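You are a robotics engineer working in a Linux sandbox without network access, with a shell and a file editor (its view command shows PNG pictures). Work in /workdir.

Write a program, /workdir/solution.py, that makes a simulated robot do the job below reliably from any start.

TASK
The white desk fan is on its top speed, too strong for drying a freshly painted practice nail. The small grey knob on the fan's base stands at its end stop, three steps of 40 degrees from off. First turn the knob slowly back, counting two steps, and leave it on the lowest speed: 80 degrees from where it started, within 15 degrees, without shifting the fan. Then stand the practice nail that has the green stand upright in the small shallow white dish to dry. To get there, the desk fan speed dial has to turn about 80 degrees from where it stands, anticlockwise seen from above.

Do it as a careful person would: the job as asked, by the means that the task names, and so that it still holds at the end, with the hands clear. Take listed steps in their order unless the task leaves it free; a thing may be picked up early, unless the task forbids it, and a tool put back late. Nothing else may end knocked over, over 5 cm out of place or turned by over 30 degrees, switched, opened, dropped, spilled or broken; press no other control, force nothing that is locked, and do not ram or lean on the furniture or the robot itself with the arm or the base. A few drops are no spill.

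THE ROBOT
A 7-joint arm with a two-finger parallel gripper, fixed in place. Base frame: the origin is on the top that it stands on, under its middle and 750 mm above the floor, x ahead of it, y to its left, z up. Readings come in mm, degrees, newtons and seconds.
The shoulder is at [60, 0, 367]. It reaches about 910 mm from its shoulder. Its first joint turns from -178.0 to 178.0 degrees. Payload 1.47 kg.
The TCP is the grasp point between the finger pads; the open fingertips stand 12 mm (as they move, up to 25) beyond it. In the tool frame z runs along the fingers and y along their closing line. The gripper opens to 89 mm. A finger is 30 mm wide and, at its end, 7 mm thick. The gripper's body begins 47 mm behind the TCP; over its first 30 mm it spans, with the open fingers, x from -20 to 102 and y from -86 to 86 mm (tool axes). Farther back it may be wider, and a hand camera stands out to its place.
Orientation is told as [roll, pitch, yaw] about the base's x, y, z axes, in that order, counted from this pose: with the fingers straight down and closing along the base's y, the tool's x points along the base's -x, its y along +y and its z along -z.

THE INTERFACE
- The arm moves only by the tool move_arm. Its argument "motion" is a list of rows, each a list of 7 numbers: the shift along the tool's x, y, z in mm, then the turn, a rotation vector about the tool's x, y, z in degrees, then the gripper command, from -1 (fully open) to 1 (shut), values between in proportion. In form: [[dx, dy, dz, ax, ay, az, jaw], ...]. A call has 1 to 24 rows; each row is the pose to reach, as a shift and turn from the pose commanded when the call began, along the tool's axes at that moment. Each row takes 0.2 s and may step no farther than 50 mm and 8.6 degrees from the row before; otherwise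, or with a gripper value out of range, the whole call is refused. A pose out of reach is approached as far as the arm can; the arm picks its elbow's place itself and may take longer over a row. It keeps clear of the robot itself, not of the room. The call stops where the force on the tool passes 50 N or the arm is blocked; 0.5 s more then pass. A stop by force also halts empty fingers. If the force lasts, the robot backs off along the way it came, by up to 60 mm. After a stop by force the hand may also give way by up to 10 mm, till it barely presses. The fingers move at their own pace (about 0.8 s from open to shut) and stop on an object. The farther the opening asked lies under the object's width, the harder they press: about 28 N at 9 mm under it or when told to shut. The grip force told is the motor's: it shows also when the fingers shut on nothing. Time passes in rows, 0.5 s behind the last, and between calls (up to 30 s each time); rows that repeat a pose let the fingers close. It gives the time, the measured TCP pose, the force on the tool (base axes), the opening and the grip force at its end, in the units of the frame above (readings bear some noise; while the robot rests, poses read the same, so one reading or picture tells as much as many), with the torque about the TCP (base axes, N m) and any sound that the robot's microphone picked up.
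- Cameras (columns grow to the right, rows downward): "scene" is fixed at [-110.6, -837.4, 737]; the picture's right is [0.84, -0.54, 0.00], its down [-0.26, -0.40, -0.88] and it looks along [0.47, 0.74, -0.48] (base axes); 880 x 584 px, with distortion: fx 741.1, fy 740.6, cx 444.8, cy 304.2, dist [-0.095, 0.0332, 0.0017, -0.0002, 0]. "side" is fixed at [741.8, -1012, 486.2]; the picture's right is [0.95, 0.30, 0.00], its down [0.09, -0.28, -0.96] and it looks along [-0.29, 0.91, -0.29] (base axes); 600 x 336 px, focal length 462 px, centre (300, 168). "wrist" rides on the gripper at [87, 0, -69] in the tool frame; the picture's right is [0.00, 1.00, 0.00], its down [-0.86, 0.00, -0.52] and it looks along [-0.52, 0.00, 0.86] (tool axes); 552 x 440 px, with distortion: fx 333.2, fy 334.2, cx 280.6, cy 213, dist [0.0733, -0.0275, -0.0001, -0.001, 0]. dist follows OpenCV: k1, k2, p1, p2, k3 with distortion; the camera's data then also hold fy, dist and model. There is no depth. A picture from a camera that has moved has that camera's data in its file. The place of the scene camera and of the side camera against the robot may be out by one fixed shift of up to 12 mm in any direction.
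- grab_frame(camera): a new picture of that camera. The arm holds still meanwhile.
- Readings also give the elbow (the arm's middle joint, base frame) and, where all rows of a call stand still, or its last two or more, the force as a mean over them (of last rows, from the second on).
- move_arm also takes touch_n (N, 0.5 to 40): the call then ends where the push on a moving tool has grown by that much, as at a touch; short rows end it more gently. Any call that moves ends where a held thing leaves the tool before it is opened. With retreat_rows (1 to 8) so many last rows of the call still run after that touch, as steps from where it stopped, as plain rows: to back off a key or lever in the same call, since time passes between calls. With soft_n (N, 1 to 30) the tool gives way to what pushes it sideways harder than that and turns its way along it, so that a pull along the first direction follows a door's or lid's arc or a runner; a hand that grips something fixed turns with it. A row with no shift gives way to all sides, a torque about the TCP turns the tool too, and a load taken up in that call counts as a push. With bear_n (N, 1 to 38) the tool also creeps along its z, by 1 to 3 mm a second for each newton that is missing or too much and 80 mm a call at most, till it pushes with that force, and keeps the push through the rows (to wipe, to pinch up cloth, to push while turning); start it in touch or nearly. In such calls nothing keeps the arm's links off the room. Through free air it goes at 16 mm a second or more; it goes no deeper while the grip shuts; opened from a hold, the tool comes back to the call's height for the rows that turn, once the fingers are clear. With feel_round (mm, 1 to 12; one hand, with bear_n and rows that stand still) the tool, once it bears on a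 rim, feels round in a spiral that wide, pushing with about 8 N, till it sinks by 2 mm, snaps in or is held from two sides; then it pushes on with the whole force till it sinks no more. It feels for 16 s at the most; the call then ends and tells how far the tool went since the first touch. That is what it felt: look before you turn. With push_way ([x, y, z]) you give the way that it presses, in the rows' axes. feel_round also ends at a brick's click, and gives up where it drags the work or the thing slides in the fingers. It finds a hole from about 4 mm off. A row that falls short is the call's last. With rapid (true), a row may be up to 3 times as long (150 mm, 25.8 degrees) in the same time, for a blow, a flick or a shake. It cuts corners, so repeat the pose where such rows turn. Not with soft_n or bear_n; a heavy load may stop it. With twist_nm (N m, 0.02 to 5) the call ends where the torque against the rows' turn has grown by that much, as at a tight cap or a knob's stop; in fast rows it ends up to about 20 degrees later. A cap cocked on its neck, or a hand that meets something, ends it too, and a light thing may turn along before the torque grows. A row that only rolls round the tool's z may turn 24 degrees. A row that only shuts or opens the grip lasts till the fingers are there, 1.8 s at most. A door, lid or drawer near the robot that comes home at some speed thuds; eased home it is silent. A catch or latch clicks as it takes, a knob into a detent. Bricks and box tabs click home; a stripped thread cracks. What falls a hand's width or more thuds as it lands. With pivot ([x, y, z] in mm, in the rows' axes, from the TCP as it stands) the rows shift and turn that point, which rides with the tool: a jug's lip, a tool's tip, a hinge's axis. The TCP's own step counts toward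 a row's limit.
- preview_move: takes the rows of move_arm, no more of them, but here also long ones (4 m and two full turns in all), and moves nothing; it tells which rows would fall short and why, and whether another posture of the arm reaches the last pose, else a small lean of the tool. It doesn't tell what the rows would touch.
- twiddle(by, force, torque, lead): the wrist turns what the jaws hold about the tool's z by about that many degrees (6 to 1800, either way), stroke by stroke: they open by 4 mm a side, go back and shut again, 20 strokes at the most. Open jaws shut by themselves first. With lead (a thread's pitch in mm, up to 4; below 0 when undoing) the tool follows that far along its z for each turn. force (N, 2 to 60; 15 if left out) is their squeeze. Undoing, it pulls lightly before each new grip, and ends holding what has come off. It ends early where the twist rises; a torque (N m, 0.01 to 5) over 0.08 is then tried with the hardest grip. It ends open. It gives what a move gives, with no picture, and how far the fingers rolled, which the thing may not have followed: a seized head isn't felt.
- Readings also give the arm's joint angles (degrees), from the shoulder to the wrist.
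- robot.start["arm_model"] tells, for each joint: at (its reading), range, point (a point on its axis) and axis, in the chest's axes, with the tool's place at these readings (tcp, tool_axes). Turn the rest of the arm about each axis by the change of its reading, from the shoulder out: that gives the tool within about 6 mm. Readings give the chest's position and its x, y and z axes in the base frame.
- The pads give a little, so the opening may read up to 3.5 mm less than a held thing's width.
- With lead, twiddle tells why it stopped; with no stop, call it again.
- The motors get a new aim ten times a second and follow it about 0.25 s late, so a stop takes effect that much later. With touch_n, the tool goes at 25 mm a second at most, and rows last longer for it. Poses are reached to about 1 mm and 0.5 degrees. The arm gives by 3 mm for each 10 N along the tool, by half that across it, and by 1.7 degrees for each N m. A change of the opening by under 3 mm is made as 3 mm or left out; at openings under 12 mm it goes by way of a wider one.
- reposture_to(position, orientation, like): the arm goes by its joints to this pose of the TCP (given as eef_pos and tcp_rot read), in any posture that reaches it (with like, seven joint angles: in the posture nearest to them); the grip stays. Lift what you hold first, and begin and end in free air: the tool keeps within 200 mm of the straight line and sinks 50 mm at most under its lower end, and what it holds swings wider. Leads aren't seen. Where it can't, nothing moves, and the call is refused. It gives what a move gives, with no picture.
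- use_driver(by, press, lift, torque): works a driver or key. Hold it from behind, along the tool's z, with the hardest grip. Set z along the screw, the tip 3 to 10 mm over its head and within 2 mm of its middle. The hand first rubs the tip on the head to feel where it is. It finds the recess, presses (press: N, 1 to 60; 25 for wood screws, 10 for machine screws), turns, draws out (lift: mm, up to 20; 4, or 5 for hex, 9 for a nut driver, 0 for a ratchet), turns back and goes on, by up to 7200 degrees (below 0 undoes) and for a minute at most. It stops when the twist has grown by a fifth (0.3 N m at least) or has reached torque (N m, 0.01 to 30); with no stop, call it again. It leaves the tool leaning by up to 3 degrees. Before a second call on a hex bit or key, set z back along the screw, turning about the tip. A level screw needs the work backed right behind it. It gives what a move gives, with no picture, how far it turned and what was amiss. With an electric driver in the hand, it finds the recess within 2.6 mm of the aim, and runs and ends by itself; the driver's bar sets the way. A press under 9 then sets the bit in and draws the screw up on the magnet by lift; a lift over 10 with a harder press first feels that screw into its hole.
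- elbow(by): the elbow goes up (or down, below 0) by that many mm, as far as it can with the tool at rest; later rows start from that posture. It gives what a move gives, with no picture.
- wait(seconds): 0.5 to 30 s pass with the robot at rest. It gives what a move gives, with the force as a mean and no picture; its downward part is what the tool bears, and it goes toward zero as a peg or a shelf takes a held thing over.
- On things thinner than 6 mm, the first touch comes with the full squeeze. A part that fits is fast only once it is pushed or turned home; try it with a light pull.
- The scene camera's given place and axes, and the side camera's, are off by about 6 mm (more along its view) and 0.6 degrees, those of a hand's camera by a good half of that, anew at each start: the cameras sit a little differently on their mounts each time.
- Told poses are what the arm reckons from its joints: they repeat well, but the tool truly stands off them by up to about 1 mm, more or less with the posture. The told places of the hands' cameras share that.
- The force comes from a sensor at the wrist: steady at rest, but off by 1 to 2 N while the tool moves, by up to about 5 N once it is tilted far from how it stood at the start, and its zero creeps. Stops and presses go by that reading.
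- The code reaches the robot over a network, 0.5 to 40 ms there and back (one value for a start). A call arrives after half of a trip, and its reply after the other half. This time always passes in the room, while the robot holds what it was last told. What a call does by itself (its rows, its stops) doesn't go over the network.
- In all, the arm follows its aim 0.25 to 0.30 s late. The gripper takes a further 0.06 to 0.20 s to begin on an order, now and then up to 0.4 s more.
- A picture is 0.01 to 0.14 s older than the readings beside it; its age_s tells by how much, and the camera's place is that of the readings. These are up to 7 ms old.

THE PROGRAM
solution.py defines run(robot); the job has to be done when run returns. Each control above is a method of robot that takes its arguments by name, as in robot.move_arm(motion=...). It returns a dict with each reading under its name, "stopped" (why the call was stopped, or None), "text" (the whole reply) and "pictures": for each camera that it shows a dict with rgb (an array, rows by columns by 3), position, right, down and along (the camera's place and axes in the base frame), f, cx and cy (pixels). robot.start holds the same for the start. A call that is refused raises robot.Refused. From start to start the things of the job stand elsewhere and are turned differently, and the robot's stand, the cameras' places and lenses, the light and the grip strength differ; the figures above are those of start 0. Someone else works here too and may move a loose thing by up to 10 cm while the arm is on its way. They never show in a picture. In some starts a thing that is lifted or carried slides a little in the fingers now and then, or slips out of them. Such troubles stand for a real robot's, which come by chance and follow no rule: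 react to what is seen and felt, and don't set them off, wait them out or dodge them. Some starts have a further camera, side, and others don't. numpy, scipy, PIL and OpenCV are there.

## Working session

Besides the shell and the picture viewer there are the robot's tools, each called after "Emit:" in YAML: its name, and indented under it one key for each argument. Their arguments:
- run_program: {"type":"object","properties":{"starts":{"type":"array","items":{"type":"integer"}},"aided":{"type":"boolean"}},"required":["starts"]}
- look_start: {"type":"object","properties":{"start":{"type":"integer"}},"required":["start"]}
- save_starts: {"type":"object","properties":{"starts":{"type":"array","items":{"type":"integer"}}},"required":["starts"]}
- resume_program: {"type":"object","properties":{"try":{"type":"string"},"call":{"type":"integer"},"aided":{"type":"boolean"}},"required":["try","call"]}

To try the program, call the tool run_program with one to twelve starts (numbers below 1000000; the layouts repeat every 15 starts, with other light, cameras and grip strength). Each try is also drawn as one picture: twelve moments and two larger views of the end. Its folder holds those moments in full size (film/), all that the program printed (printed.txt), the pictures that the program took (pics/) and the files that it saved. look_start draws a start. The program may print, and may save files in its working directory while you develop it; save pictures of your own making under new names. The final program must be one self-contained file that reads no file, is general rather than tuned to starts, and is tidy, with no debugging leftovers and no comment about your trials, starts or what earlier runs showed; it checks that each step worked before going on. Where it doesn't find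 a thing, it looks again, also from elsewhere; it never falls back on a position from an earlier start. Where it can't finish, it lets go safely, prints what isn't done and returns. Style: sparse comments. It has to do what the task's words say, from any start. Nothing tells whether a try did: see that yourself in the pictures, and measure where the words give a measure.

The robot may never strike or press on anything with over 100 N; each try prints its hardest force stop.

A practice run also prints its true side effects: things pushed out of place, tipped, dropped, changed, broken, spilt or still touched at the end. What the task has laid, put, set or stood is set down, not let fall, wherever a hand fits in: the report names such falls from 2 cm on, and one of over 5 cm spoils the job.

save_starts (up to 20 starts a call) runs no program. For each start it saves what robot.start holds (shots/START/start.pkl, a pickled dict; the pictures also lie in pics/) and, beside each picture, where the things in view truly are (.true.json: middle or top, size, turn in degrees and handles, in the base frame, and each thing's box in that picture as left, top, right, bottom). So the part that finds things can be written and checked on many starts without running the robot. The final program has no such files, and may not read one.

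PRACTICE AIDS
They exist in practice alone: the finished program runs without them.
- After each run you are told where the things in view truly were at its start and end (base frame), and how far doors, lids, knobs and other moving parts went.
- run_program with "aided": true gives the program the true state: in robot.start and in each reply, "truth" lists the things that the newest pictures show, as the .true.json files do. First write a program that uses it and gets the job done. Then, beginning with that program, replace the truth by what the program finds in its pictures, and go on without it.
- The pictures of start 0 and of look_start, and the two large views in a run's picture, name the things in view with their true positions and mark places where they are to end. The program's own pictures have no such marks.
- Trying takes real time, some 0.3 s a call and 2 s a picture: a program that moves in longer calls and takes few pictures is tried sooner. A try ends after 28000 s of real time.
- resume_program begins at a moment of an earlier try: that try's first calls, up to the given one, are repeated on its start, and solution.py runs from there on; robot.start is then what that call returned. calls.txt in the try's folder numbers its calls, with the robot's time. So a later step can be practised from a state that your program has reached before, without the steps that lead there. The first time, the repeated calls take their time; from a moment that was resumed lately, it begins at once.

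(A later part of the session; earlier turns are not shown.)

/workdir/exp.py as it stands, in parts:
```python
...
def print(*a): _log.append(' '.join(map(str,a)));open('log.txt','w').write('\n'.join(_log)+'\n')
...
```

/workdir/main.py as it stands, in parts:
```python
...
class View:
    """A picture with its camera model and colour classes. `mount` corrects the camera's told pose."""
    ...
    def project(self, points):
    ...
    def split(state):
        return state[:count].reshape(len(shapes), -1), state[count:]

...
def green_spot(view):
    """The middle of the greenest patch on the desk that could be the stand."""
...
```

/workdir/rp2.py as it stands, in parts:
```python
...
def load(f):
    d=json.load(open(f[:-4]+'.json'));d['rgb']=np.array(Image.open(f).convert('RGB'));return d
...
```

Emit:
run_program:
  starts: [94,95,96,97,98,99,100,101,102,103,104,105]
  aided: false

```text
start 94: the program ran to its end; ended at 140 s after 97 calls; force stops 0; side effects: none; picture: runs/027_start94/film.png
truly, at the start (base frame, mm): desk fan speed dial middle [635.0, 303.0, 48.0], turned to 120.0 degrees (shut 0.0, open 120.0); practice nail on a green stand middle [347.0, 165.0, 16.0], turned 93.0 degrees; trinket dish middle [391.0, -16.0, 12.0], turned -40.0 degrees; kettle lid middle [365.0, 436.0, 215.0], turned to -0.0 degrees (shut 0.0, open 82.0); kettle middle [393.0, 435.0, 114.0], turned 0.0 degrees; kettle switch middle [417.0, 338.0, 38.0], turned to 0.0 degrees (shut 0.0, open 14.0); blue gel pot lid middle [349.0, 265.0, 19.0], turned 14.0 degrees; pink gel pot lid middle [287.0, 273.0, 19.0], turned 2.0 degrees; blue gel pot middle [349.0, 265.0, 11.0], turned 14.0 degrees; pink gel pot middle [287.0, 273.0, 11.0],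 turned 2.0 degrees; desk fan vanes middle [651.0, 324.0, 266.0], turned to 26126.9 degrees (shut 0.0, open 180.0); sixty second key middle [167.0, 395.0, 88.0], slid to -0.0 (shut 0.0, open 2.0); kettle base middle [362.0, 435.0, 12.0], turned 0.0 degrees; red gel pot lid middle [225.0, 265.0, 19.0], turned -10.0 degrees; red gel pot middle [225.0, 265.0, 11.0], turned -10.0 degrees; practice nail on a black stand middle [275.0, 182.0, 16.0], turned 90.0 degrees
truly, at the end (base frame, mm): desk fan speed dial middle [635.0, 302.0, 48.0], turned to 39.5 degrees (shut 0.0, open 120.0); practice nail on a green stand middle [393.0, -15.0, 24.0], turned 96.0 degrees; trinket dish middle [391.0, -16.0, 12.0], turned -40.0 degrees; practice nail on a black stand middle [275.0, 182.0, 16.0], turned 90.0 degrees; practice nail on a white stand middle [220.0, 182.0, 16.0], turned 90.0 degrees; blue gel pot lid middle [349.0, 265.0, 19.0], turned 14.0 degrees; blue gel pot middle [349.0, 265.0, 11.0], turned 14.0 degrees; pink gel pot lid middle [287.0, 273.0, 19.0], turned 2.0 degrees; pink gel pot middle [287.0, 273.0, 11.0], turned 2.0 degrees; red gel pot lid middle [225.0, 265.0, 19.0], turned -10.0 degrees; red gel pot middle [225.0, 265.0, 11.0], turned -10.0 degrees; blue case clasp button middle [144.0, 208.0, 8.0], slid to -0.0 (shut 0.0, open 2.0); kettle switch middle [417.0, 338.0, 38.0], turned to 0.0 degrees (shut 0.0, open 14.0); blue set large clipper elastic middle [126.0, 192.0, 6.0], slid to 2.4 (shut 0.0, open 6.0); blue set large nail clipper jaw middle [126.0, 196.0, 6.0], turned to -0.0 degrees (shut 0.0, open 2.0); blue set large nail clipper lever middle [126.0, 197.0, 7.0], turned to -0.0 degrees (shut 0.0, open 174.0)
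truly, parts that move: desk fan speed dial turns from 0 (shut) to 120 (open) degrees: 120 at the start, 39.5 to 120 on the way, 39.5 at the end; kettle lid turns from 0 (shut) to 82 (open) degrees: -0 at the start, -0 to -0 on the way, -0 at the end; kettle switch turns from 0 (shut) to 14 (open) degrees: 0 at the start, 0 to 0 on the way, 0 at the end; desk fan vanes turns from 0 (shut) to 180 (open) degrees: 26126.9 at the start, 26126.9 to 238819 on the way, 238819 at the end; sixty second key slides from 0 (shut) to 2 (open) mm: -0 at the start, -0 to -0 on the way, -0 at the end; blue case clasp button slides from 0 (shut) to 2 (open) mm: -0 at the start, -0 to -0 on the way, -0 at the end; blue set large clipper elastic slides from 0 (shut) to 6 (open) mm: 2.4 at the start, 2.4 to 2.4 on the way, 2.4 at the end; blue set large nail clipper lever turns from 0 (shut) to 174 (open) degrees: -0 at the start, -0 to -0 on the way, -0 at the end
Looking for the nail again: the green stand is no longer where it was
Done: the fan is on its lowest speed and the green nail stands in the dish.

start 95: the program ran to its end; ended at 118 s after 81 calls; force stops 0; side effects: none; picture: runs/027_start95/film.png
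truly, at the start (base frame, mm): desk fan speed dial middle [585.0, 303.0, 48.0], turned to 120.0 degrees (shut 0.0, open 120.0); practice nail on a green stand middle [310.0, 165.0, 16.0], turned -163.0 degrees; trinket dish middle [624.0, 2.0, 12.0], turned 106.0 degrees; desk fan vanes middle [601.0, 324.0, 266.0], turned to 26211.2 degrees (shut 0.0, open 180.0); blue gel pot lid middle [299.0, 265.0, 19.0], turned 14.0 degrees; desk fan middle [621.0, 361.0, 201.0], turned -30.0 degrees; kettle switch middle [367.0, 338.0, 38.0], turned to 0.0 degrees (shut 0.0, open 14.0); blue gel pot middle [299.0, 265.0, 11.0], turned 14.0 degrees; kettle lid middle [315.0, 436.0, 215.0], turned to -0.0 degrees (shut 0.0, open 82.0); practice nail on a black stand middle [225.0, 182.0, 16.0], turned 90.0 degrees; pink gel pot lid middle [237.0, 273.0, 19.0], turned 2.0 degrees; pink gel pot middle [237.0, 273.0, 11.0], turned 2.0 degrees; kettle middle [343.0, 435.0, 114.0], turned 0.0 degrees; practice nail on a white stand middle [170.0, 182.0, 16.0], turned 90.0 degrees; red gel pot lid middle [175.0, 265.0, 19.0], turned -10.0 degrees; red gel pot middle [175.0, 265.0, 11.0], turned -10.0 degrees
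truly, at the end (base frame, mm): desk fan speed dial middle [585.0, 302.0, 48.0], turned to 39.4 degrees (shut 0.0, open 120.0); practice nail on a green stand middle [628.0, 2.0, 24.0], turned -163.0 degrees; trinket dish middle [624.0, 2.0, 12.0], turned 106.0 degrees; desk fan vanes middle [601.0, 324.0, 266.0], turned to 227827.8 degrees (shut 0.0, open 180.0); desk fan middle [621.0, 361.0, 201.0], turned -30.0 degrees
truly, parts that move: desk fan speed dial turns from 0 (shut) to 120 (open) degrees: 120 at the start, 39.4 to 120 on the way, 39.4 at the end; desk fan vanes turns from 0 (shut) to 180 (open) degrees: 26211.2 at the start, 26211.2 to 227828 on the way, 227828 at the end; kettle switch turns from 0 (shut) to 14 (open) degrees: 0 at the start, 0 to 0 on the way, 0 at the end; kettle lid turns from 0 (shut) to 82 (open) degrees: -0 at the start, -0 to -0 on the way, -0 at the end; blue case clasp button slides from 0 (shut) to 2 (open) mm: -0 at the start, -0 to -0 on the way, -0 at the end; blue set large clipper elastic slides from 0 (shut) to 6 (open) mm: 2.4 at the start, 2.4 to 2.4 on the way, 2.4 at the end; blue set large nail clipper jaw turns from 0 (shut) to 2 (open) degrees: -0 at the start, -0 to -0 on the way, -0 at the end; blue set large nail clipper lever turns from 0 (shut) to 174 (open) degrees: -0 at the start, -0 to -0 on the way, -0 at the end
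Done: the fan is on its lowest speed and the green nail stands in the dish.

start 96: the program ran to its end; ended at 117 s after 80 calls; force stops 0; side effects: none; picture: runs/027_start96/film.png
truly, at the start (base frame, mm): desk fan speed dial middle [635.0, 303.0, 48.0], turned to 120.0 degrees (shut 0.0, open 120.0); practice nail on a green stand middle [399.0, 191.0, 16.0], turned 99.0 degrees; trinket dish middle [313.0, 35.0, 12.0], turned -71.0 degrees; kettle lid middle [365.0, 436.0, 215.0], turned to -0.0 degrees (shut 0.0, open 82.0); sixty second key middle [167.0, 395.0, 88.0], slid to -0.0 (shut 0.0, open 2.0); thirty second key middle [73.0, 395.0, 88.0], slid to -0.0 (shut 0.0, open 2.0); nail lamp middle [120.0, 425.0, 44.0], turned 0.0 degrees; kettle middle [393.0, 435.0, 114.0], turned 0.0 degrees; red gel pot lid middle [225.0, 265.0, 19.0], turned -10.0 degrees; pink gel pot lid middle [287.0, 273.0, 19.0], turned 2.0 degrees; red gel pot middle [225.0, 265.0, 11.0], turned -10.0 degrees; pink gel pot middle [287.0, 273.0, 11.0], turned 2.0 degrees; blue gel pot lid middle [349.0, 265.0, 19.0], turned 14.0 degrees; nail lamp plug middle [249.0, 638.0, 180.0], turned 0.0 degrees; kettle base middle [362.0, 435.0, 12.0], turned 0.0 degrees; kettle switch middle [417.0, 338.0, 38.0], turned to 0.0 degrees (shut 0.0, open 14.0)
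truly, at the end (base frame, mm): desk fan speed dial middle [635.0, 303.0, 48.0], turned to 39.7 degrees (shut 0.0, open 120.0); practice nail on a green stand middle [312.0, 35.0, 24.0], turned 106.0 degrees; trinket dish middle [313.0, 35.0, 12.0], turned -71.0 degrees; practice nail on a black stand middle [275.0, 182.0, 16.0], turned 90.0 degrees; practice nail on a white stand middle [220.0, 182.0, 16.0], turned 90.0 degrees; blue gel pot lid middle [349.0, 265.0, 19.0], turned 14.0 degrees; blue gel pot middle [349.0, 265.0, 11.0], turned 14.0 degrees; pink gel pot lid middle [287.0, 273.0, 19.0], turned 2.0 degrees; pink gel pot middle [287.0, 273.0, 11.0], turned 2.0 degrees; red gel pot lid middle [225.0, 265.0, 19.0], turned -10.0 degrees; red gel pot middle [225.0, 265.0, 11.0], turned -10.0 degrees; blue set large clipper elastic middle [126.0, 192.0, 6.0], slid to 2.4 (shut 0.0, open 6.0); large nail clipper middle [126.0, 190.0, 4.0], turned 93.0 degrees; blue set large nail clipper jaw middle [126.0, 196.0, 6.0], turned to -0.0 degrees (shut 0.0, open 2.0); blue set large nail clipper lever middle [126.0, 197.0, 7.0], turned to -0.0 degrees (shut 0.0, open 174.0); blue set spare elastic middle [112.0, 192.0, 3.0], slid to -0.0 (shut 0.0, open 6.0)
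truly, parts that move: desk fan speed dial turns from 0 (shut) to 120 (open) degrees: 120 at the start, 39.7 to 120 on the way, 39.7 at the end; kettle lid turns from 0 (shut) to 82 (open) degrees: -0 at the start, -0 to -0 on the way, -0 at the end; sixty second key slides from 0 (shut) to 2 (open) mm: -0 at the start, -0 to -0 on the way, -0 at the end; thirty second key slides from 0 (shut) to 2 (open) mm: -0 at the start, -0 to -0 on the way, -0 at the end; kettle switch turns from 0 (shut) to 14 (open) degrees: 0 at the start, 0 to 0 on the way, 0 at the end; blue case clasp button slides from 0 (shut) to 2 (open) mm: -0 at the start, -0 to -0 on the way, -0 at the end; blue set large nail clipper lever turns from 0 (shut) to 174 (open) degrees: -0 at the start, -0 to -0 on the way, -0 at the end; desk fan vanes turns from 0 (shut) to 180 (open) degrees: 51971.6 at the start, 51971.6 to 236737 on the way, 236737 at the end
Done: the fan is on its lowest speed and the green nail stands in the dish.

start 97: the program ran to its end; ended at 132 s after 95 calls; force stops 0; side effects: none; picture: runs/027_start97/film.png
truly, at the start (base frame, mm): desk fan speed dial middle [685.0, 303.0, 48.0], turned to 120.0 degrees (shut 0.0, open 120.0); practice nail on a green stand middle [370.0, 105.0, 16.0], turned 125.0 degrees; trinket dish middle [301.0, -23.0, 12.0], turned -99.0 degrees; practice nail on a black stand middle [325.0, 182.0, 16.0], turned 90.0 degrees; practice nail on a white stand middle [270.0, 182.0, 16.0], turned 90.0 degrees; blue gel pot lid middle [399.0, 265.0, 19.0], turned 14.0 degrees; blue gel pot middle [399.0, 265.0, 11.0], turned 14.0 degrees
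truly, at the end (base frame, mm): desk fan speed dial middle [685.0, 303.0, 48.0], turned to 39.5 degrees (shut 0.0, open 120.0); practice nail on a green stand middle [302.0, -23.0, 24.0], turned 124.0 degrees; trinket dish middle [301.0, -23.0, 12.0], turned -99.0 degrees; practice nail on a black stand middle [325.0, 182.0, 16.0], turned 90.0 degrees; practice nail on a white stand middle [270.0, 182.0, 16.0], turned 90.0 degrees; blue set large clipper elastic middle [176.0, 192.0, 6.0], slid to 2.4 (shut 0.0, open 6.0); large nail clipper middle [176.0, 190.0, 4.0], turned 93.0 degrees; blue set large nail clipper jaw middle [176.0, 196.0, 6.0], turned to -0.0 degrees (shut 0.0, open 2.0); blue set large nail clipper lever middle [176.0, 197.0, 7.0], turned to -0.0 degrees (shut 0.0, open 174.0); blue case clasp button middle [194.0, 208.0, 8.0], slid to -0.0 (shut 0.0, open 2.0); blue set spare elastic middle [162.0, 192.0, 3.0], slid to -0.0 (shut 0.0, open 6.0); blue set small clipper elastic middle [149.0, 191.0, 6.0], slid to 2.4 (shut 0.0, open 6.0); small nail clipper middle [149.0, 190.0, 4.0], turned 93.0 degrees; blue set small nail clipper jaw middle [149.0, 195.0, 6.0], turned to -0.0 degrees (shut 0.0, open 2.0); blue set small nail clipper lever middle [149.0, 196.0, 7.0], turned to -0.0 degrees (shut 0.0, open 174.0); manicure case middle [162.0, 206.0, 5.0], turned 93.0 degrees
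truly, parts that move: desk fan speed dial turns from 0 (shut) to 120 (open) degrees: 120 at the start, 39.5 to 120 on the way, 39.5 at the end; desk fan vanes turns from 0 (shut) to 180 (open) degrees: 35572.2 at the start, 35572.2 to 209711 on the way, 209711 at the end; kettle switch turns from 0 (shut) to 14 (open) degrees: 0 at the start, 0 to 0 on the way, 0 at the end; kettle lid turns from 0 (shut) to 82 (open) degrees: -0 at the start, -0 to -0 on the way, -0 at the end; blue case clasp button slides from 0 (shut) to 2 (open) mm: -0 at the start, -0 to -0 on the way, -0 at the end; blue set large clipper elastic slides from 0 (shut) to 6 (open) mm: 2.4 at the start, 2.4 to 2.4 on the way, 2.4 at the end; blue set large nail clipper jaw turns from 0 (shut) to 2 (open) degrees: -0 at the start, -0 to -0 on the way, -0 at the end; blue set large nail clipper lever turns from 0 (shut) to 174 (open) degrees: -0 at the start, -0 to -0 on the way, -0 at the end
Looking for the nail again: the green stand is no longer where it was
Done: the fan is on its lowest speed and the green nail stands in the dish.

start 98: the program ran to its end; ended at 120 s after 78 calls; force stops 0; side effects: none; picture: runs/027_start98/film.png
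truly, at the start (base frame, mm): desk fan speed dial middle [635.0, 303.0, 48.0], turned to 120.0 degrees (shut 0.0, open 120.0); practice nail on a green stand middle [376.0, 162.0, 16.0], turned -35.0 degrees; trinket dish middle [554.0, 114.0, 12.0], turned 76.0 degrees; desk fan vanes middle [651.0, 324.0, 266.0], turned to 26379.9 degrees (shut 0.0, open 180.0); blue gel pot lid middle [349.0, 265.0, 19.0], turned 14.0 degrees; blue gel pot middle [349.0, 265.0, 11.0], turned 14.0 degrees; desk fan middle [671.0, 361.0, 201.0], turned -30.0 degrees; kettle switch middle [417.0, 338.0, 38.0], turned to 0.0 degrees (shut 0.0, open 14.0); practice nail on a black stand middle [275.0, 182.0, 16.0], turned 90.0 degrees; pink gel pot lid middle [287.0, 273.0, 19.0], turned 2.0 degrees; pink gel pot middle [287.0, 273.0, 11.0], turned 2.0 degrees; kettle lid middle [365.0, 436.0, 215.0], turned to -0.0 degrees (shut 0.0, open 82.0); practice nail on a white stand middle [220.0, 182.0, 16.0], turned 90.0 degrees; red gel pot lid middle [225.0, 265.0, 19.0], turned -10.0 degrees; kettle middle [393.0, 435.0, 114.0], turned 0.0 degrees; red gel pot middle [225.0, 265.0, 11.0], turned -10.0 degrees
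truly, at the end (base frame, mm): desk fan speed dial middle [635.0, 302.0, 48.0], turned to 39.6 degrees (shut 0.0, open 120.0); practice nail on a green stand middle [557.0, 113.0, 24.0], turned -24.0 degrees; trinket dish middle [554.0, 114.0, 12.0], turned 76.0 degrees; desk fan vanes middle [651.0, 324.0, 266.0], turned to 226839.1 degrees (shut 0.0, open 180.0); desk fan middle [671.0, 361.0, 201.0], turned -30.0 degrees; kettle switch middle [417.0, 338.0, 38.0], turned to 0.0 degrees (shut 0.0, open 14.0); blue gel pot lid middle [349.0, 265.0, 19.0], turned 14.0 degrees; blue gel pot middle [349.0, 265.0, 11.0], turned 14.0 degrees; practice nail on a black stand middle [275.0, 182.0, 16.0], turned 90.0 degrees; pink gel pot lid middle [287.0, 273.0, 19.0], turned 2.0 degrees; pink gel pot middle [287.0, 273.0, 11.0], turned 2.0 degrees; kettle middle [393.0, 435.0, 114.0], turned 0.0 degrees; practice nail on a white stand middle [220.0, 182.0, 16.0], turned 90.0 degrees; kettle lid middle [365.0, 436.0, 215.0], turned to -0.0 degrees (shut 0.0, open 82.0); red gel pot lid middle [225.0, 265.0, 19.0], turned -10.0 degrees; red gel pot middle [225.0, 265.0, 11.0], turned -10.0 degrees
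truly, parts that move: desk fan speed dial turns from 0 (shut) to 120 (open) degrees: 120 at the start, 39.5 to 120 on the way, 39.6 at the end; desk fan vanes turns from 0 (shut) to 180 (open) degrees: 26379.9 at the start, 26379.9 to 226839 on the way, 226839 at the end; kettle switch turns from 0 (shut) to 14 (open) degrees: 0 at the start, 0 to 0 on the way, 0 at the end; kettle lid turns from 0 (shut) to 82 (open) degrees: -0 at the start, -0 to -0 on the way, -0 at the end; blue case clasp button slides from 0 (shut) to 2 (open) mm: -0 at the start, -0 to -0 on the way, -0 at the end; blue set large clipper elastic slides from 0 (shut) to 6 (open) mm: 2.4 at the start, 2.4 to 2.4 on the way, 2.4 at the end; blue set large nail clipper lever turns from 0 (shut) to 174 (open) degrees: -0 at the start, -0 to -0 on the way, -0 at the end; blue set large nail clipper jaw turns from 0 (shut) to 2 (open) degrees: -0 at the start, -0 to -0 on the way, -0 at the end
Done: the fan is on its lowest speed and the green nail stands in the dish.

start 99: the program ran to its end; ended at 133 s after 95 calls; force stops 0; side effects: none; picture: runs/027_start99/film.png
truly, at the start (base frame, mm): desk fan speed dial middle [685.0, 303.0, 48.0], turned to 120.0 degrees (shut 0.0, open 120.0); practice nail on a green stand middle [405.0, 82.0, 16.0], turned -41.0 degrees; trinket dish middle [619.0, 77.0, 12.0], turned 55.0 degrees; practice nail on a black stand middle [325.0, 182.0, 16.0], turned 90.0 degrees
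truly, at the end (base frame, mm): desk fan speed dial middle [685.0, 302.0, 48.0], turned to 40.0 degrees (shut 0.0, open 120.0); practice nail on a green stand middle [622.0, 78.0, 24.0], turned -34.0 degrees; trinket dish middle [619.0, 77.0, 12.0], turned 55.0 degrees; desk fan vanes middle [701.0, 323.0, 266.0], turned to 418095.6 degrees (shut 0.0, open 180.0); desk fan middle [721.0, 361.0, 201.0], turned -30.0 degrees; blue gel pot lid middle [399.0, 265.0, 19.0], turned 14.0 degrees; kettle switch middle [467.0, 338.0, 38.0], turned to 0.0 degrees (shut 0.0, open 14.0); blue gel pot middle [399.0, 265.0, 11.0], turned 14.0 degrees; practice nail on a black stand middle [325.0, 182.0, 16.0], turned 90.0 degrees; pink gel pot lid middle [337.0, 273.0, 19.0], turned 2.0 degrees; pink gel pot middle [337.0, 273.0, 11.0], turned 2.0 degrees; practice nail on a white stand middle [270.0, 182.0, 16.0], turned 90.0 degrees; kettle middle [443.0, 435.0, 114.0], turned 0.0 degrees; red gel pot lid middle [275.0, 265.0, 19.0], turned -10.0 degrees; kettle lid middle [415.0, 436.0, 215.0], turned to -0.0 degrees (shut 0.0, open 82.0); red gel pot middle [275.0, 265.0, 11.0], turned -10.0 degrees
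truly, parts that move: desk fan speed dial turns from 0 (shut) to 120 (open) degrees: 120 at the start, 40 to 120 on the way, 40 at the end; desk fan vanes turns from 0 (shut) to 180 (open) degrees: 35614.4 at the start, 35614.4 to 418096 on the way, 418096 at the end; kettle switch turns from 0 (shut) to 14 (open) degrees: 0 at the start, 0 to 0 on the way, 0 at the end; kettle lid turns from 0 (shut) to 82 (open) degrees: -0 at the start, -0 to -0 on the way, -0 at the end; blue case clasp button slides from 0 (shut) to 2 (open) mm: -0 at the start, -0 to -0 on the way, -0 at the end; blue set large clipper elastic slides from 0 (shut) to 6 (open) mm: 2.4 at the start, 2.4 to 2.4 on the way, 2.4 at the end; blue set large nail clipper jaw turns from 0 (shut) to 2 (open) degrees: -0 at the start, -0 to -0 on the way, -0 at the end; blue set large nail clipper lever turns from 0 (shut) to 174 (open) degrees: -0 at the start, -0 to -0 on the way, -0 at the end
Looking for the nail again: the green stand is no longer where it was
Done: the fan is on its lowest speed and the green nail stands in the dish.

start 100: the program ran to its end; ended at 137 s after 97 calls; force stops 0; side effects: none; picture: runs/027_start100/film.png
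truly, at the start (base frame, mm): desk fan speed dial middle [635.0, 303.0, 48.0], turned to 120.0 degrees (shut 0.0, open 120.0); practice nail on a green stand middle [384.0, 136.0, 16.0], turned 143.0 degrees; trinket dish middle [399.0, -7.0, 12.0], turned 12.0 degrees; practice nail on a black stand middle [275.0, 182.0, 16.0], turned 90.0 degrees; blue gel pot lid middle [349.0, 265.0, 19.0], turned 14.0 degrees; blue gel pot middle [349.0, 265.0, 11.0], turned 14.0 degrees; practice nail on a white stand middle [220.0, 182.0, 16.0], turned 90.0 degrees; pink gel pot lid middle [287.0, 273.0, 19.0], turned 2.0 degrees; pink gel pot middle [287.0, 273.0, 11.0], turned 2.0 degrees; red gel pot lid middle [225.0, 265.0, 19.0], turned -10.0 degrees; kettle switch middle [417.0, 338.0, 38.0], turned to 0.0 degrees (shut 0.0, open 14.0); red gel pot middle [225.0, 265.0, 11.0], turned -10.0 degrees; kettle lid middle [365.0, 436.0, 215.0], turned to -0.0 degrees (shut 0.0, open 82.0); blue case clasp button middle [144.0, 208.0, 8.0], slid to -0.0 (shut 0.0, open 2.0); desk fan vanes middle [651.0, 324.0, 266.0], turned to 26169.1 degrees (shut 0.0, open 180.0); blue set large clipper elastic middle [126.0, 192.0, 6.0], slid to 2.4 (shut 0.0, open 6.0)
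truly, at the end (base frame, mm): desk fan speed dial middle [635.0, 302.0, 48.0], turned to 39.8 degrees (shut 0.0, open 120.0); practice nail on a green stand middle [398.0, -8.0, 24.0], turned 138.0 degrees; trinket dish middle [399.0, -7.0, 12.0], turned 12.0 degrees; practice nail on a black stand middle [275.0, 182.0, 16.0], turned 90.0 degrees; practice nail on a white stand middle [220.0, 182.0, 16.0], turned 90.0 degrees; blue gel pot lid middle [349.0, 265.0, 19.0], turned 14.0 degrees; blue gel pot middle [349.0, 265.0, 11.0], turned 14.0 degrees; pink gel pot lid middle [287.0, 273.0, 19.0], turned 2.0 degrees; pink gel pot middle [287.0, 273.0, 11.0], turned 2.0 degrees; red gel pot lid middle [225.0, 265.0, 19.0], turned -10.0 degrees; red gel pot middle [225.0, 265.0, 11.0], turned -10.0 degrees; kettle switch middle [417.0, 338.0, 38.0], turned to 0.0 degrees (shut 0.0, open 14.0); blue case clasp button middle [144.0, 208.0, 8.0], slid to -0.0 (shut 0.0, open 2.0); blue set large clipper elastic middle [126.0, 192.0, 6.0], slid to 2.4 (shut 0.0, open 6.0); large nail clipper middle [126.0, 190.0, 4.0], turned 93.0 degrees; blue set large nail clipper jaw middle [126.0, 196.0, 6.0], turned to -0.0 degrees (shut 0.0, open 2.0)
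truly, parts that move: desk fan speed dial turns from 0 (shut) to 120 (open) degrees: 120 at the start, 39.8 to 120 on the way, 39.8 at the end; kettle switch turns from 0 (shut) to 14 (open) degrees: 0 at the start, 0 to 0 on the way, 0 at the end; kettle lid turns from 0 (shut) to 82 (open) degrees: -0 at the start, -0 to -0 on the way, -0 at the end; blue case clasp button slides from 0 (shut) to 2 (open) mm: -0 at the start, -0 to -0 on the way, -0 at the end; desk fan vanes turns from 0 (shut) to 180 (open) degrees: 26169.1 at the start, 26169.1 to 235945 on the way, 235945 at the end; blue set large clipper elastic slides from 0 (shut) to 6 (open) mm: 2.4 at the start, 2.4 to 2.4 on the way, 2.4 at the end; blue set large nail clipper lever turns from 0 (shut) to 174 (open) degrees: -0 at the start, -0 to -0 on the way, -0 at the end; blue set large nail clipper jaw turns from 0 (shut) to 2 (open) degrees: -0 at the start, -0 to -0 on the way, -0 at the end
Looking for the nail again: the green stand is no longer where it was
Done: the fan is on its lowest speed and the green nail stands in the dish.

start 101: the program ran to its end; ended at 142 s after 97 calls; force stops 0; side effects: none; picture: runs/027_start101/film.png
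truly, at the start (base frame, mm): desk fan speed dial middle [635.0, 303.0, 48.0], turned to 120.0 degrees (shut 0.0, open 120.0); practice nail on a green stand middle [450.0, 181.0, 16.0], turned -78.0 degrees; trinket dish middle [595.0, 23.0, 12.0], turned 119.0 degrees; kettle lid middle [365.0, 436.0, 215.0], turned to -0.0 degrees (shut 0.0, open 82.0); kettle switch middle [417.0, 338.0, 38.0], turned to 0.0 degrees (shut 0.0, open 14.0); kettle middle [393.0, 435.0, 114.0], turned 0.0 degrees; blue gel pot lid middle [349.0, 265.0, 19.0], turned 14.0 degrees; blue gel pot middle [349.0, 265.0, 11.0], turned 14.0 degrees; pink gel pot lid middle [287.0, 273.0, 19.0], turned 2.0 degrees; pink gel pot middle [287.0, 273.0, 11.0], turned 2.0 degrees; kettle base middle [362.0, 435.0, 12.0], turned 0.0 degrees; desk fan vanes middle [651.0, 324.0, 266.0], turned to 26211.2 degrees (shut 0.0, open 180.0); red gel pot lid middle [225.0, 265.0, 19.0], turned -10.0 degrees; practice nail on a black stand middle [275.0, 182.0, 16.0], turned 90.0 degrees; red gel pot middle [225.0, 265.0, 11.0], turned -10.0 degrees; sixty second key middle [167.0, 395.0, 88.0], slid to -0.0 (shut 0.0, open 2.0)
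truly, at the end (base frame, mm): desk fan speed dial middle [635.0, 302.0, 48.0], turned to 39.6 degrees (shut 0.0, open 120.0); practice nail on a green stand middle [596.0, 22.0, 24.0], turned -78.0 degrees; trinket dish middle [595.0, 23.0, 12.0], turned 119.0 degrees; desk fan vanes middle [651.0, 324.0, 266.0], turned to 238693.3 degrees (shut 0.0, open 180.0); desk fan middle [671.0, 361.0, 201.0], turned -30.0 degrees; blue gel pot lid middle [349.0, 265.0, 19.0], turned 14.0 degrees; blue gel pot middle [349.0, 265.0, 11.0], turned 14.0 degrees; kettle switch middle [417.0, 338.0, 38.0], turned to 0.0 degrees (shut 0.0, open 14.0); practice nail on a black stand middle [275.0, 182.0, 16.0], turned 90.0 degrees; pink gel pot lid middle [287.0, 273.0, 19.0], turned 2.0 degrees; pink gel pot middle [287.0, 273.0, 11.0], turned 2.0 degrees
truly, parts that move: desk fan speed dial turns from 0 (shut) to 120 (open) degrees: 120 at the start, 39.6 to 120 on the way, 39.6 at the end; kettle lid turns from 0 (shut) to 82 (open) degrees: -0 at the start, -0 to -0 on the way, -0 at the end; kettle switch turns from 0 (shut) to 14 (open) degrees: 0 at the start, 0 to 0 on the way, 0 at the end; desk fan vanes turns from 0 (shut) to 180 (open) degrees: 26211.2 at the start, 26211.2 to 238693 on the way, 238693 at the end; sixty second key slides from 0 (shut) to 2 (open) mm: -0 at the start, -0 to -0 on the way, -0 at the end; blue case clasp button slides from 0 (shut) to 2 (open) mm: -0 at the start, -0 to -0 on the way, -0 at the end; blue set large clipper elastic slides from 0 (shut) to 6 (open) mm: 2.4 at the start, 2.4 to 2.4 on the way, 2.4 at the end; blue set large nail clipper lever turns from 0 (shut) to 174 (open) degrees: -0 at the start, -0 to -0 on the way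, -0 at the end
Looking for the nail again: the green stand is no longer where it was
Done: the fan is on its lowest speed and the green nail stands in the dish.

start 102: the program ran to its end; ended at 151 s after 101 calls; force stops 0; side effects: none; picture: runs/027_start102/film.png
truly, at the start (base frame, mm): desk fan speed dial middle [635.0, 303.0, 48.0], turned to 120.0 degrees (shut 0.0, open 120.0); practice nail on a green stand middle [357.0, 183.0, 16.0], turned 44.0 degrees; trinket dish middle [676.0, 12.0, 12.0], turned 38.0 degrees; sixty second key middle [167.0, 395.0, 88.0], slid to -0.0 (shut 0.0, open 2.0); kettle lid middle [365.0, 436.0, 215.0], turned to -0.0 degrees (shut 0.0, open 82.0); red gel pot lid middle [225.0, 265.0, 19.0], turned -10.0 degrees; pink gel pot lid middle [287.0, 273.0, 19.0], turned 2.0 degrees; red gel pot middle [225.0, 265.0, 11.0], turned -10.0 degrees; pink gel pot middle [287.0, 273.0, 11.0], turned 2.0 degrees; blue gel pot lid middle [349.0, 265.0, 19.0], turned 14.0 degrees; blue gel pot middle [349.0, 265.0, 11.0], turned 14.0 degrees; practice nail on a white stand middle [220.0, 182.0, 16.0], turned 90.0 degrees; practice nail on a black stand middle [275.0, 182.0, 16.0], turned 90.0 degrees; thirty second key middle [73.0, 395.0, 88.0], slid to -0.0 (shut 0.0, open 2.0); kettle middle [393.0, 435.0, 114.0], turned 0.0 degrees; blue case clasp button middle [144.0, 208.0, 8.0], slid to -0.0 (shut 0.0, open 2.0)
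truly, at the end (base frame, mm): desk fan speed dial middle [635.0, 302.0, 48.0], turned to 39.7 degrees (shut 0.0, open 120.0); practice nail on a green stand middle [682.0, 12.0, 24.0], turned 49.0 degrees; trinket dish middle [677.0, 12.0, 12.0], turned 39.0 degrees; desk fan vanes middle [651.0, 324.0, 266.0], turned to 242614.0 degrees (shut 0.0, open 180.0); desk fan middle [671.0, 361.0, 201.0], turned -30.0 degrees
truly, parts that move: desk fan speed dial turns from 0 (shut) to 120 (open) degrees: 120 at the start, 39.6 to 120 on the way, 39.7 at the end; sixty second key slides from 0 (shut) to 2 (open) mm: -0 at the start, -0 to -0 on the way, -0 at the end; kettle lid turns from 0 (shut) to 82 (open) degrees: -0 at the start, -0 to -0 on the way, -0 at the end; thirty second key slides from 0 (shut) to 2 (open) mm: -0 at the start, -0 to -0 on the way, -0 at the end; blue case clasp button slides from 0 (shut) to 2 (open) mm: -0 at the start, -0 to -0 on the way, -0 at the end; blue set large nail clipper lever turns from 0 (shut) to 174 (open) degrees: -0 at the start, -0 to -0 on the way, -0 at the end; blue set large clipper elastic slides from 0 (shut) to 6 (open) mm: 2.4 at the start, 2.4 to 2.4 on the way, 2.4 at the end; blue set large nail clipper jaw turns from 0 (shut) to 2 (open) degrees: -0 at the start, -0 to -0 on the way, -0 at the end
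Looking for the nail again: the green stand is no longer where it was
Done: the fan is on its lowest speed and the green nail stands in the dish.

start 103: the program ran to its end; ended at 145 s after 100 calls; force stops 0; side effects: none; picture: runs/027_start103/film.png
truly, at the start (base frame, mm): desk fan speed dial middle [635.0, 303.0, 48.0], turned to 120.0 degrees (shut 0.0, open 120.0); practice nail on a green stand middle [387.0, 188.0, 16.0], turned 112.0 degrees; trinket dish middle [697.0, -24.0, 12.0], turned 175.0 degrees
truly, at the end (base frame, mm): desk fan speed dial middle [635.0, 303.0, 48.0], turned to 39.6 degrees (shut 0.0, open 120.0); practice nail on a green stand middle [700.0, -22.0, 24.0], turned 112.0 degrees; trinket dish middle [697.0, -24.0, 12.0], turned 175.0 degrees; desk fan vanes middle [651.0, 324.0, 266.0], turned to 210400.5 degrees (shut 0.0, open 180.0); desk fan middle [671.0, 361.0, 201.0], turned -30.0 degrees
truly, parts that move: desk fan speed dial turns from 0 (shut) to 120 (open) degrees: 120 at the start, 39.6 to 120 on the way, 39.6 at the end; desk fan vanes turns from 0 (shut) to 180 (open) degrees: 36289 at the start, 36289 to 210400 on the way, 210400 at the end; kettle switch turns from 0 (shut) to 14 (open) degrees: 0 at the start, 0 to 0 on the way, 0 at the end; kettle lid turns from 0 (shut) to 82 (open) degrees: -0 at the start, -0 to -0 on the way, -0 at the end; blue case clasp button slides from 0 (shut) to 2 (open) mm: -0 at the start, -0 to -0 on the way, -0 at the end; blue set large clipper elastic slides from 0 (shut) to 6 (open) mm: 2.4 at the start, 2.4 to 2.4 on the way, 2.4 at the end; blue set large nail clipper lever turns from 0 (shut) to 174 (open) degrees: -0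 at the start, -0 to -0 on the way, -0 at the end; sixty second key slides from 0 (shut) to 2 (open) mm: -0 at the start, -0 to -0 on the way, -0 at the end
Looking for the nail again: the green stand is no longer where it was
Done: the fan is on its lowest speed and the green nail stands in the dish.

start 104: the program ran to its end; ended at 138 s after 97 calls; force stops 0; side effects: none; picture: runs/027_start104/film.png
truly, at the start (base frame, mm): desk fan speed dial middle [685.0, 303.0, 48.0], turned to 120.0 degrees (shut 0.0, open 120.0); practice nail on a green stand middle [461.0, 286.0, 16.0], turned 178.0 degrees; trinket dish middle [410.0, -2.0, 12.0], turned 22.0 degrees; practice nail on a black stand middle [325.0, 182.0, 16.0], turned 90.0 degrees; blue gel pot lid middle [399.0, 265.0, 19.0], turned 14.0 degrees; kettle lid middle [415.0, 436.0, 215.0], turned to -0.0 degrees (shut 0.0, open 82.0); blue gel pot middle [399.0, 265.0, 11.0], turned 14.0 degrees; pink gel pot lid middle [337.0, 273.0, 19.0], turned 2.0 degrees; desk fan vanes middle [701.0, 324.0, 266.0], turned to 26337.8 degrees (shut 0.0, open 180.0); practice nail on a white stand middle [270.0, 182.0, 16.0], turned 90.0 degrees; pink gel pot middle [337.0, 273.0, 11.0], turned 2.0 degrees; kettle switch middle [467.0, 338.0, 38.0], turned to 0.0 degrees (shut 0.0, open 14.0); red gel pot lid middle [275.0, 265.0, 19.0], turned -10.0 degrees; red gel pot middle [275.0, 265.0, 11.0], turned -10.0 degrees; kettle middle [443.0, 435.0, 114.0], turned 0.0 degrees; blue case clasp button middle [194.0, 208.0, 8.0], slid to -0.0 (shut 0.0, open 2.0)
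truly, at the end (base frame, mm): desk fan speed dial middle [685.0, 303.0, 48.0], turned to 39.9 degrees (shut 0.0, open 120.0); practice nail on a green stand middle [413.0, -5.0, 24.0], turned -178.0 degrees; trinket dish middle [410.0, -2.0, 12.0], turned 22.0 degrees; practice nail on a black stand middle [325.0, 182.0, 16.0], turned 90.0 degrees; practice nail on a white stand middle [270.0, 182.0, 16.0], turned 90.0 degrees; blue gel pot lid middle [399.0, 265.0, 19.0], turned 14.0 degrees; blue gel pot middle [399.0, 265.0, 11.0], turned 14.0 degrees; pink gel pot lid middle [337.0, 273.0, 19.0], turned 2.0 degrees; pink gel pot middle [337.0, 273.0, 11.0], turned 2.0 degrees; red gel pot lid middle [275.0, 265.0, 19.0], turned -10.0 degrees; red gel pot middle [275.0, 265.0, 11.0], turned -10.0 degrees; blue case clasp button middle [194.0, 208.0, 8.0], slid to -0.0 (shut 0.0, open 2.0); blue set large clipper elastic middle [176.0, 192.0, 6.0], slid to 2.4 (shut 0.0, open 6.0); large nail clipper middle [176.0, 190.0, 4.0], turned 93.0 degrees; blue set large nail clipper jaw middle [176.0, 196.0, 6.0], turned to -0.0 degrees (shut 0.0, open 2.0); blue set large nail clipper lever middle [176.0, 197.0, 7.0], turned to -0.0 degrees (shut 0.0, open 174.0)
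truly, parts that move: desk fan speed dial turns from 0 (shut) to 120 (open) degrees: 120 at the start, 39.9 to 120 on the way, 39.9 at the end; kettle lid turns from 0 (shut) to 82 (open) degrees: -0 at the start, -0 to -0 on the way, -0 at the end; desk fan vanes turns from 0 (shut) to 180 (open) degrees: 26337.8 at the start, 26337.8 to 230956 on the way, 230956 at the end; kettle switch turns from 0 (shut) to 14 (open) degrees: 0 at the start, 0 to 0 on the way, 0 at the end; blue case clasp button slides from 0 (shut) to 2 (open) mm: -0 at the start, -0 to -0 on the way, -0 at the end; blue set large clipper elastic slides from 0 (shut) to 6 (open) mm: 2.4 at the start, 2.4 to 2.4 on the way, 2.4 at the end; sixty second key slides from 0 (shut) to 2 (open) mm: -0 at the start, -0 to -0 on the way, -0 at the end; blue set large nail clipper lever turns from 0 (shut) to 174 (open) degrees: -0 at the start, -0 to -0 on the way, -0 at the end
Looking for the nail again: the green stand is no longer where it was
Done: the fan is on its lowest speed and the green nail stands in the dish.

start 105: the program ran to its end; ended at 113 s after 78 calls; force stops 0; side effects: none; picture: runs/027_start105/film.png
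truly, at the start (base frame, mm): desk fan speed dial middle [635.0, 303.0, 48.0], turned to 120.0 degrees (shut 0.0, open 120.0); practice nail on a green stand middle [376.0, 122.0, 16.0], turned -36.0 degrees; trinket dish middle [443.0, -28.0, 12.0], turned 47.0 degrees
truly, at the end (base frame, mm): desk fan speed dial middle [635.0, 303.0, 48.0], turned to 39.5 degrees (shut 0.0, open 120.0); practice nail on a green stand middle [444.0, -28.0, 24.0], turned -39.0 degrees; trinket dish middle [443.0, -28.0, 12.0], turned 47.0 degrees; practice nail on a black stand middle [275.0, 182.0, 16.0], turned 90.0 degrees; blue gel pot lid middle [349.0, 265.0, 19.0], turned 14.0 degrees; blue gel pot middle [349.0, 265.0, 11.0], turned 14.0 degrees; practice nail on a white stand middle [220.0, 182.0, 16.0], turned 90.0 degrees; pink gel pot lid middle [287.0, 273.0, 19.0], turned 2.0 degrees; pink gel pot middle [287.0, 273.0, 11.0], turned 2.0 degrees; kettle switch middle [417.0, 338.0, 38.0], turned to 0.0 degrees (shut 0.0, open 14.0); red gel pot lid middle [225.0, 265.0, 19.0], turned -10.0 degrees; red gel pot middle [225.0, 265.0, 11.0], turned -10.0 degrees; desk fan vanes middle [651.0, 324.0, 266.0], turned to 211006.9 degrees (shut 0.0, open 180.0); blue set large clipper elastic middle [126.0, 192.0, 6.0], slid to 2.4 (shut 0.0, open 6.0); blue set large nail clipper jaw middle [126.0, 196.0, 6.0], turned to -0.0 degrees (shut 0.0, open 2.0); blue set large nail clipper lever middle [126.0, 197.0, 7.0], turned to -0.0 degrees (shut 0.0, open 174.0)
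truly, parts that move: desk fan speed dial turns from 0 (shut) to 120 (open) degrees: 120 at the start, 39.5 to 120 on the way, 39.5 at the end; desk fan vanes turns from 0 (shut) to 180 (open) degrees: 34012.1 at the start, 34012.1 to 211007 on the way, 211007 at the end; kettle switch turns from 0 (shut) to 14 (open) degrees: 0 at the start, 0 to 0 on the way, 0 at the end; kettle lid turns from 0 (shut) to 82 (open) degrees: -0 at the start, -0 to -0 on the way, -0 at the end; blue case clasp button slides from 0 (shut) to 2 (open) mm: -0 at the start, -0 to -0 on the way, -0 at the end; blue set large clipper elastic slides from 0 (shut) to 6 (open) mm: 2.4 at the start, 2.4 to 2.4 on the way, 2.4 at the end; blue set large nail clipper jaw turns from 0 (shut) to 2 (open) degrees: -0 at the start, -0 to -0 on the way, -0 at the end; blue set large nail clipper lever turns from 0 (shut) to 174 (open) degrees: -0 at the start, -0 to -0 on the way, -0 at the end
Done: the fan is on its lowest speed and the green nail stands in the dish.
```

View /workdir/runs/027_start102/film.png

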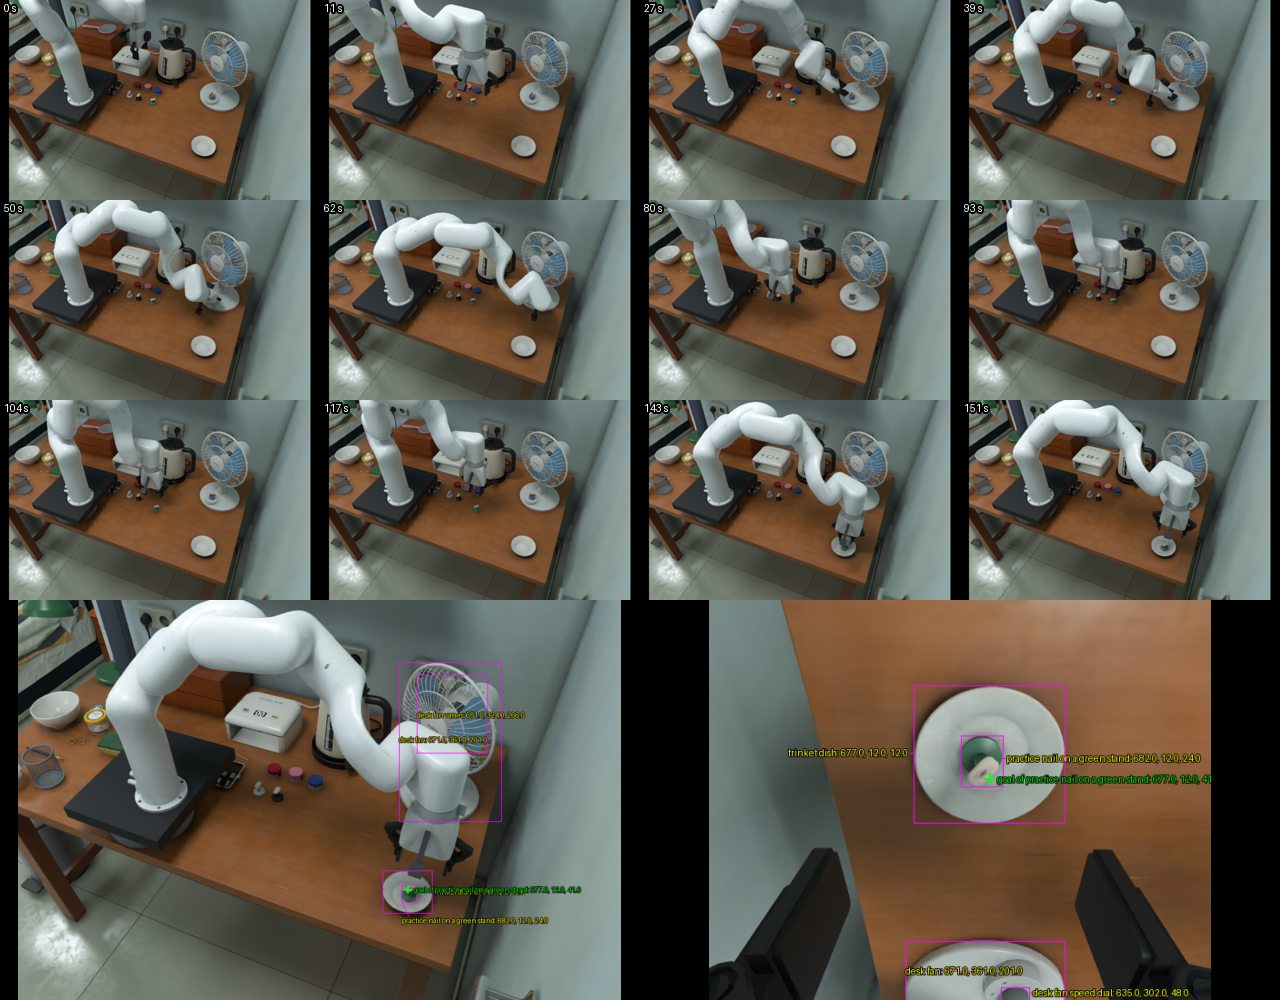

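```bash
cd /workdir && ls runs/027_start102 runs/027_start102/film runs/027_start102/pics && tail -45 runs/027_start102/calls.txt | cut -c1-200
```

```text
runs/027_start102:
calls.txt
film
film.png
pics
printed.txt
solution.py

runs/027_start102/film:
00_0s.png
01_11s.png
02_27s.png
03_39s.png
04_50s.png
05_62s.png
06_80s.png
07_93s.png
08_104s.png
09_117s.png
10_143s.png
11_151s.png

runs/027_start102/pics:
000_scene.json
000_scene.png
000_side.json
000_side.png
000_wrist.json
000_wrist.png
008_wrist.json
008_wrist.png
010_wrist.json
010_wrist.png
013_wrist.json
013_wrist.png
016_wrist.json
016_wrist.png
052_wrist.json
052_wrist.png
055_wrist.json
055_wrist.png
057_wrist.json
057_wrist.png
062_wrist.json
062_wrist.png
065_wrist.json
065_wrist.png
067_wrist.json
067_wrist.png
069_wrist.json
069_wrist.png
076_wrist.json
076_wrist.png
081_wrist.json
081_wrist.png
088_wrist.json
088_wrist.png
090_wrist.json
090_wrist.png
093_wrist.json
093_wrist.png
095_wrist.json
095_wrist.png
101_wrist.json
101_wrist.png
106_wrist.json
106_wrist.png
111_wrist.json
111_wrist.png
120_wrist.json
120_wrist.png
122_wrist.json
122_wrist.png
125_wrist.json
125_wrist.png
57 87.8 s move_arm
58 89.6 s move_arm
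59 92.9 s move_arm
60 92.9 s grab_frame
61 95.6 s move_arm
62 98.3 s move_arm
63 99.3 s move_arm
64 99.3 s grab_frame
65 100.1 s move_arm
66 102.3 s move_arm
67 103.7 s move_arm
68 105.1 s move_arm
69 106.6 s move_arm
70 106.7 s grab_frame
71 108.0 s move_arm
72 108.0 s grab_frame
73 109.7 s move_arm
74 109.8 s grab_frame
75 111.6 s move_arm
76 111.6 s grab_frame
77 114.1 s move_arm
78 115.1 s move_arm
79 116.7 s move_arm
80 120.0 s move_arm
81 120.0 s grab_frame
82 122.8 s move_arm
83 125.5 s move_arm
84 126.5 s move_arm
85 126.5 s grab_frame
86 127.7 s move_arm
87 129.5 s move_arm
88 134.7 s move_arm
89 134.7 s grab_frame
90 135.8 s move_arm
91 139.8 s move_arm
92 141.0 s move_arm
93 142.9 s move_arm
94 144.3 s move_arm
95 145.7 s move_arm
96 147.3 s move_arm
97 147.3 s grab_frame
98 149.0 s move_arm
99 149.1 s grab_frame
100 150.8 s move_arm
101 150.8 s grab_frame
```

```bash
cd /workdir && cat > sheet.py <<'EOF'
import sys, glob, json, numpy as np
from PIL import Image, ImageDraw
import main as m
run=sys.argv[1]
dirs=sorted(glob.glob(f'runs/{run}_start*'), key=lambda d:int(d.split('start')[1]))
W,H=276,220
sheet=Image.new('RGB',(W*4,H*((len(dirs)+3)//4)))
for k,d in enumerate(dirs):
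    pics=sorted(glob.glob(d+'/pics/*_wrist.png'))
    im=Image.open(pics[-3]).convert('RGB')
    meta=json.load(open(pics[-3][:-4]+'.json')); meta['rgb']=np.array(im)
    v=m.View(meta); s=m.green_spot(v); u=v.project(s)
    c=im.crop((int(u[0]-92),int(u[1]-73),int(u[0]+92),int(u[1]+73))).resize((W,H),Image.LANCZOS)
    ImageDraw.Draw(c).text((4,4),d.split('_')[1],fill=(255,255,0))
    sheet.paste(c,((k%4)*W,(k//4)*H))
    out=[]
    for p in pics[8:]:
        meta=json.load(open(p[:-4]+'.json')); meta['rgb']=np.array(Image.open(p).convert('RGB'))
        v=m.View(meta); s=m.green_spot(v)
        out.append(f"z{meta['position'][2]:.0f}:"+('-' if s is None else f"{s[0]:.0f},{s[1]:.0f}"))
    print(d.split('_')[1],' '.join(out))
sheet.save(f'ends_{run}.png')
EOF
python3 sheet.py 027
```

```text
start94 z410:350,160 z225:349,164 z225:349,163 z225:349,160 z157:332,114 z224:329,115 z225:329,117 z225:329,116 z224:330,113 z156:329,115 z96:329,120 z131:394,20 z225:395,-9 z225:398,-12 z225:395,-16
start95 z410:320,157 z225:316,160 z225:315,161 z225:317,161 z156:316,162 z96:315,164 z132:634,36 z224:634,5 z225:634,4 z225:635,2
start96 z410:404,187 z225:402,189 z225:401,189 z225:402,186 z156:401,188 z96:401,192 z131:312,71 z225:315,41 z225:315,36 z225:315,33
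start97 z410:375,99 z225:373,102 z224:372,102 z224:373,100 z155:362,55 z224:359,48 z225:361,53 z225:360,51 z225:362,52 z157:358,49 z95:359,53 z132:308,12 z225:305,-18 z225:305,-22 z225:304,-25
start98 z410:379,157 z224:379,158 z225:376,159 z225:379,157 z154:378,158 z95:378,160 z133:552,147 z224:559,116 z224:561,114 z224:560,111
start99 z410:410,75 z224:409,75 z225:406,77 z225:409,76 z156:492,35 z225:494,32 z224:498,31 z225:495,32 z225:497,32 z156:497,32 z95:497,34 z130:621,107 z226:626,79 z224:625,77 z225:625,76
start100 z410:387,126 z225:385,127 z225:381,128 z225:385,127 z156:461,93 z225:464,91 z225:467,90 z226:463,91 z225:467,90 z156:466,91 z96:467,92 z130:398,15 z224:399,-10 z225:397,-11 z225:398,-13
start101 z410:450,172 z225:451,173 z225:447,175 z225:452,174 z156:417,123 z225:412,119 z225:410,118 z225:407,121 z225:411,120 z156:410,119 z96:410,120 z131:596,45 z224:597,21 z225:596,20 z224:598,19
start102 z409:361,175 z225:358,175 z225:355,176 z224:359,176 z158:358,176 z95:390,139 z225:392,137 z224:393,136 z225:390,137 z225:395,137 z157:394,138 z95:394,138 z131:682,39 z225:683,10 z226:681,9 z225:684,8
start103 z410:392,179 z225:390,180 z225:385,183 z224:391,182 z156:389,182 z96:331,208 z225:331,210 z225:328,211 z225:323,214 z224:329,214 z156:328,213 z96:328,212 z132:702,3 z225:702,-23 z225:699,-23 z225:703,-24
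start104 z410:458,283 z224:460,283 z225:458,283 z224:462,281 z155:462,206 z225:461,190 z225:460,192 z225:458,193 z224:462,190 z155:461,191 z95:461,193 z132:413,27 z225:412,-1 z225:413,-3 z225:414,-6
start105 z410:378,118 z225:376,116 z225:372,118 z224:376,117 z156:375,117 z95:375,116 z132:444,1 z224:444,-26 z224:443,-28 z225:444,-29
```

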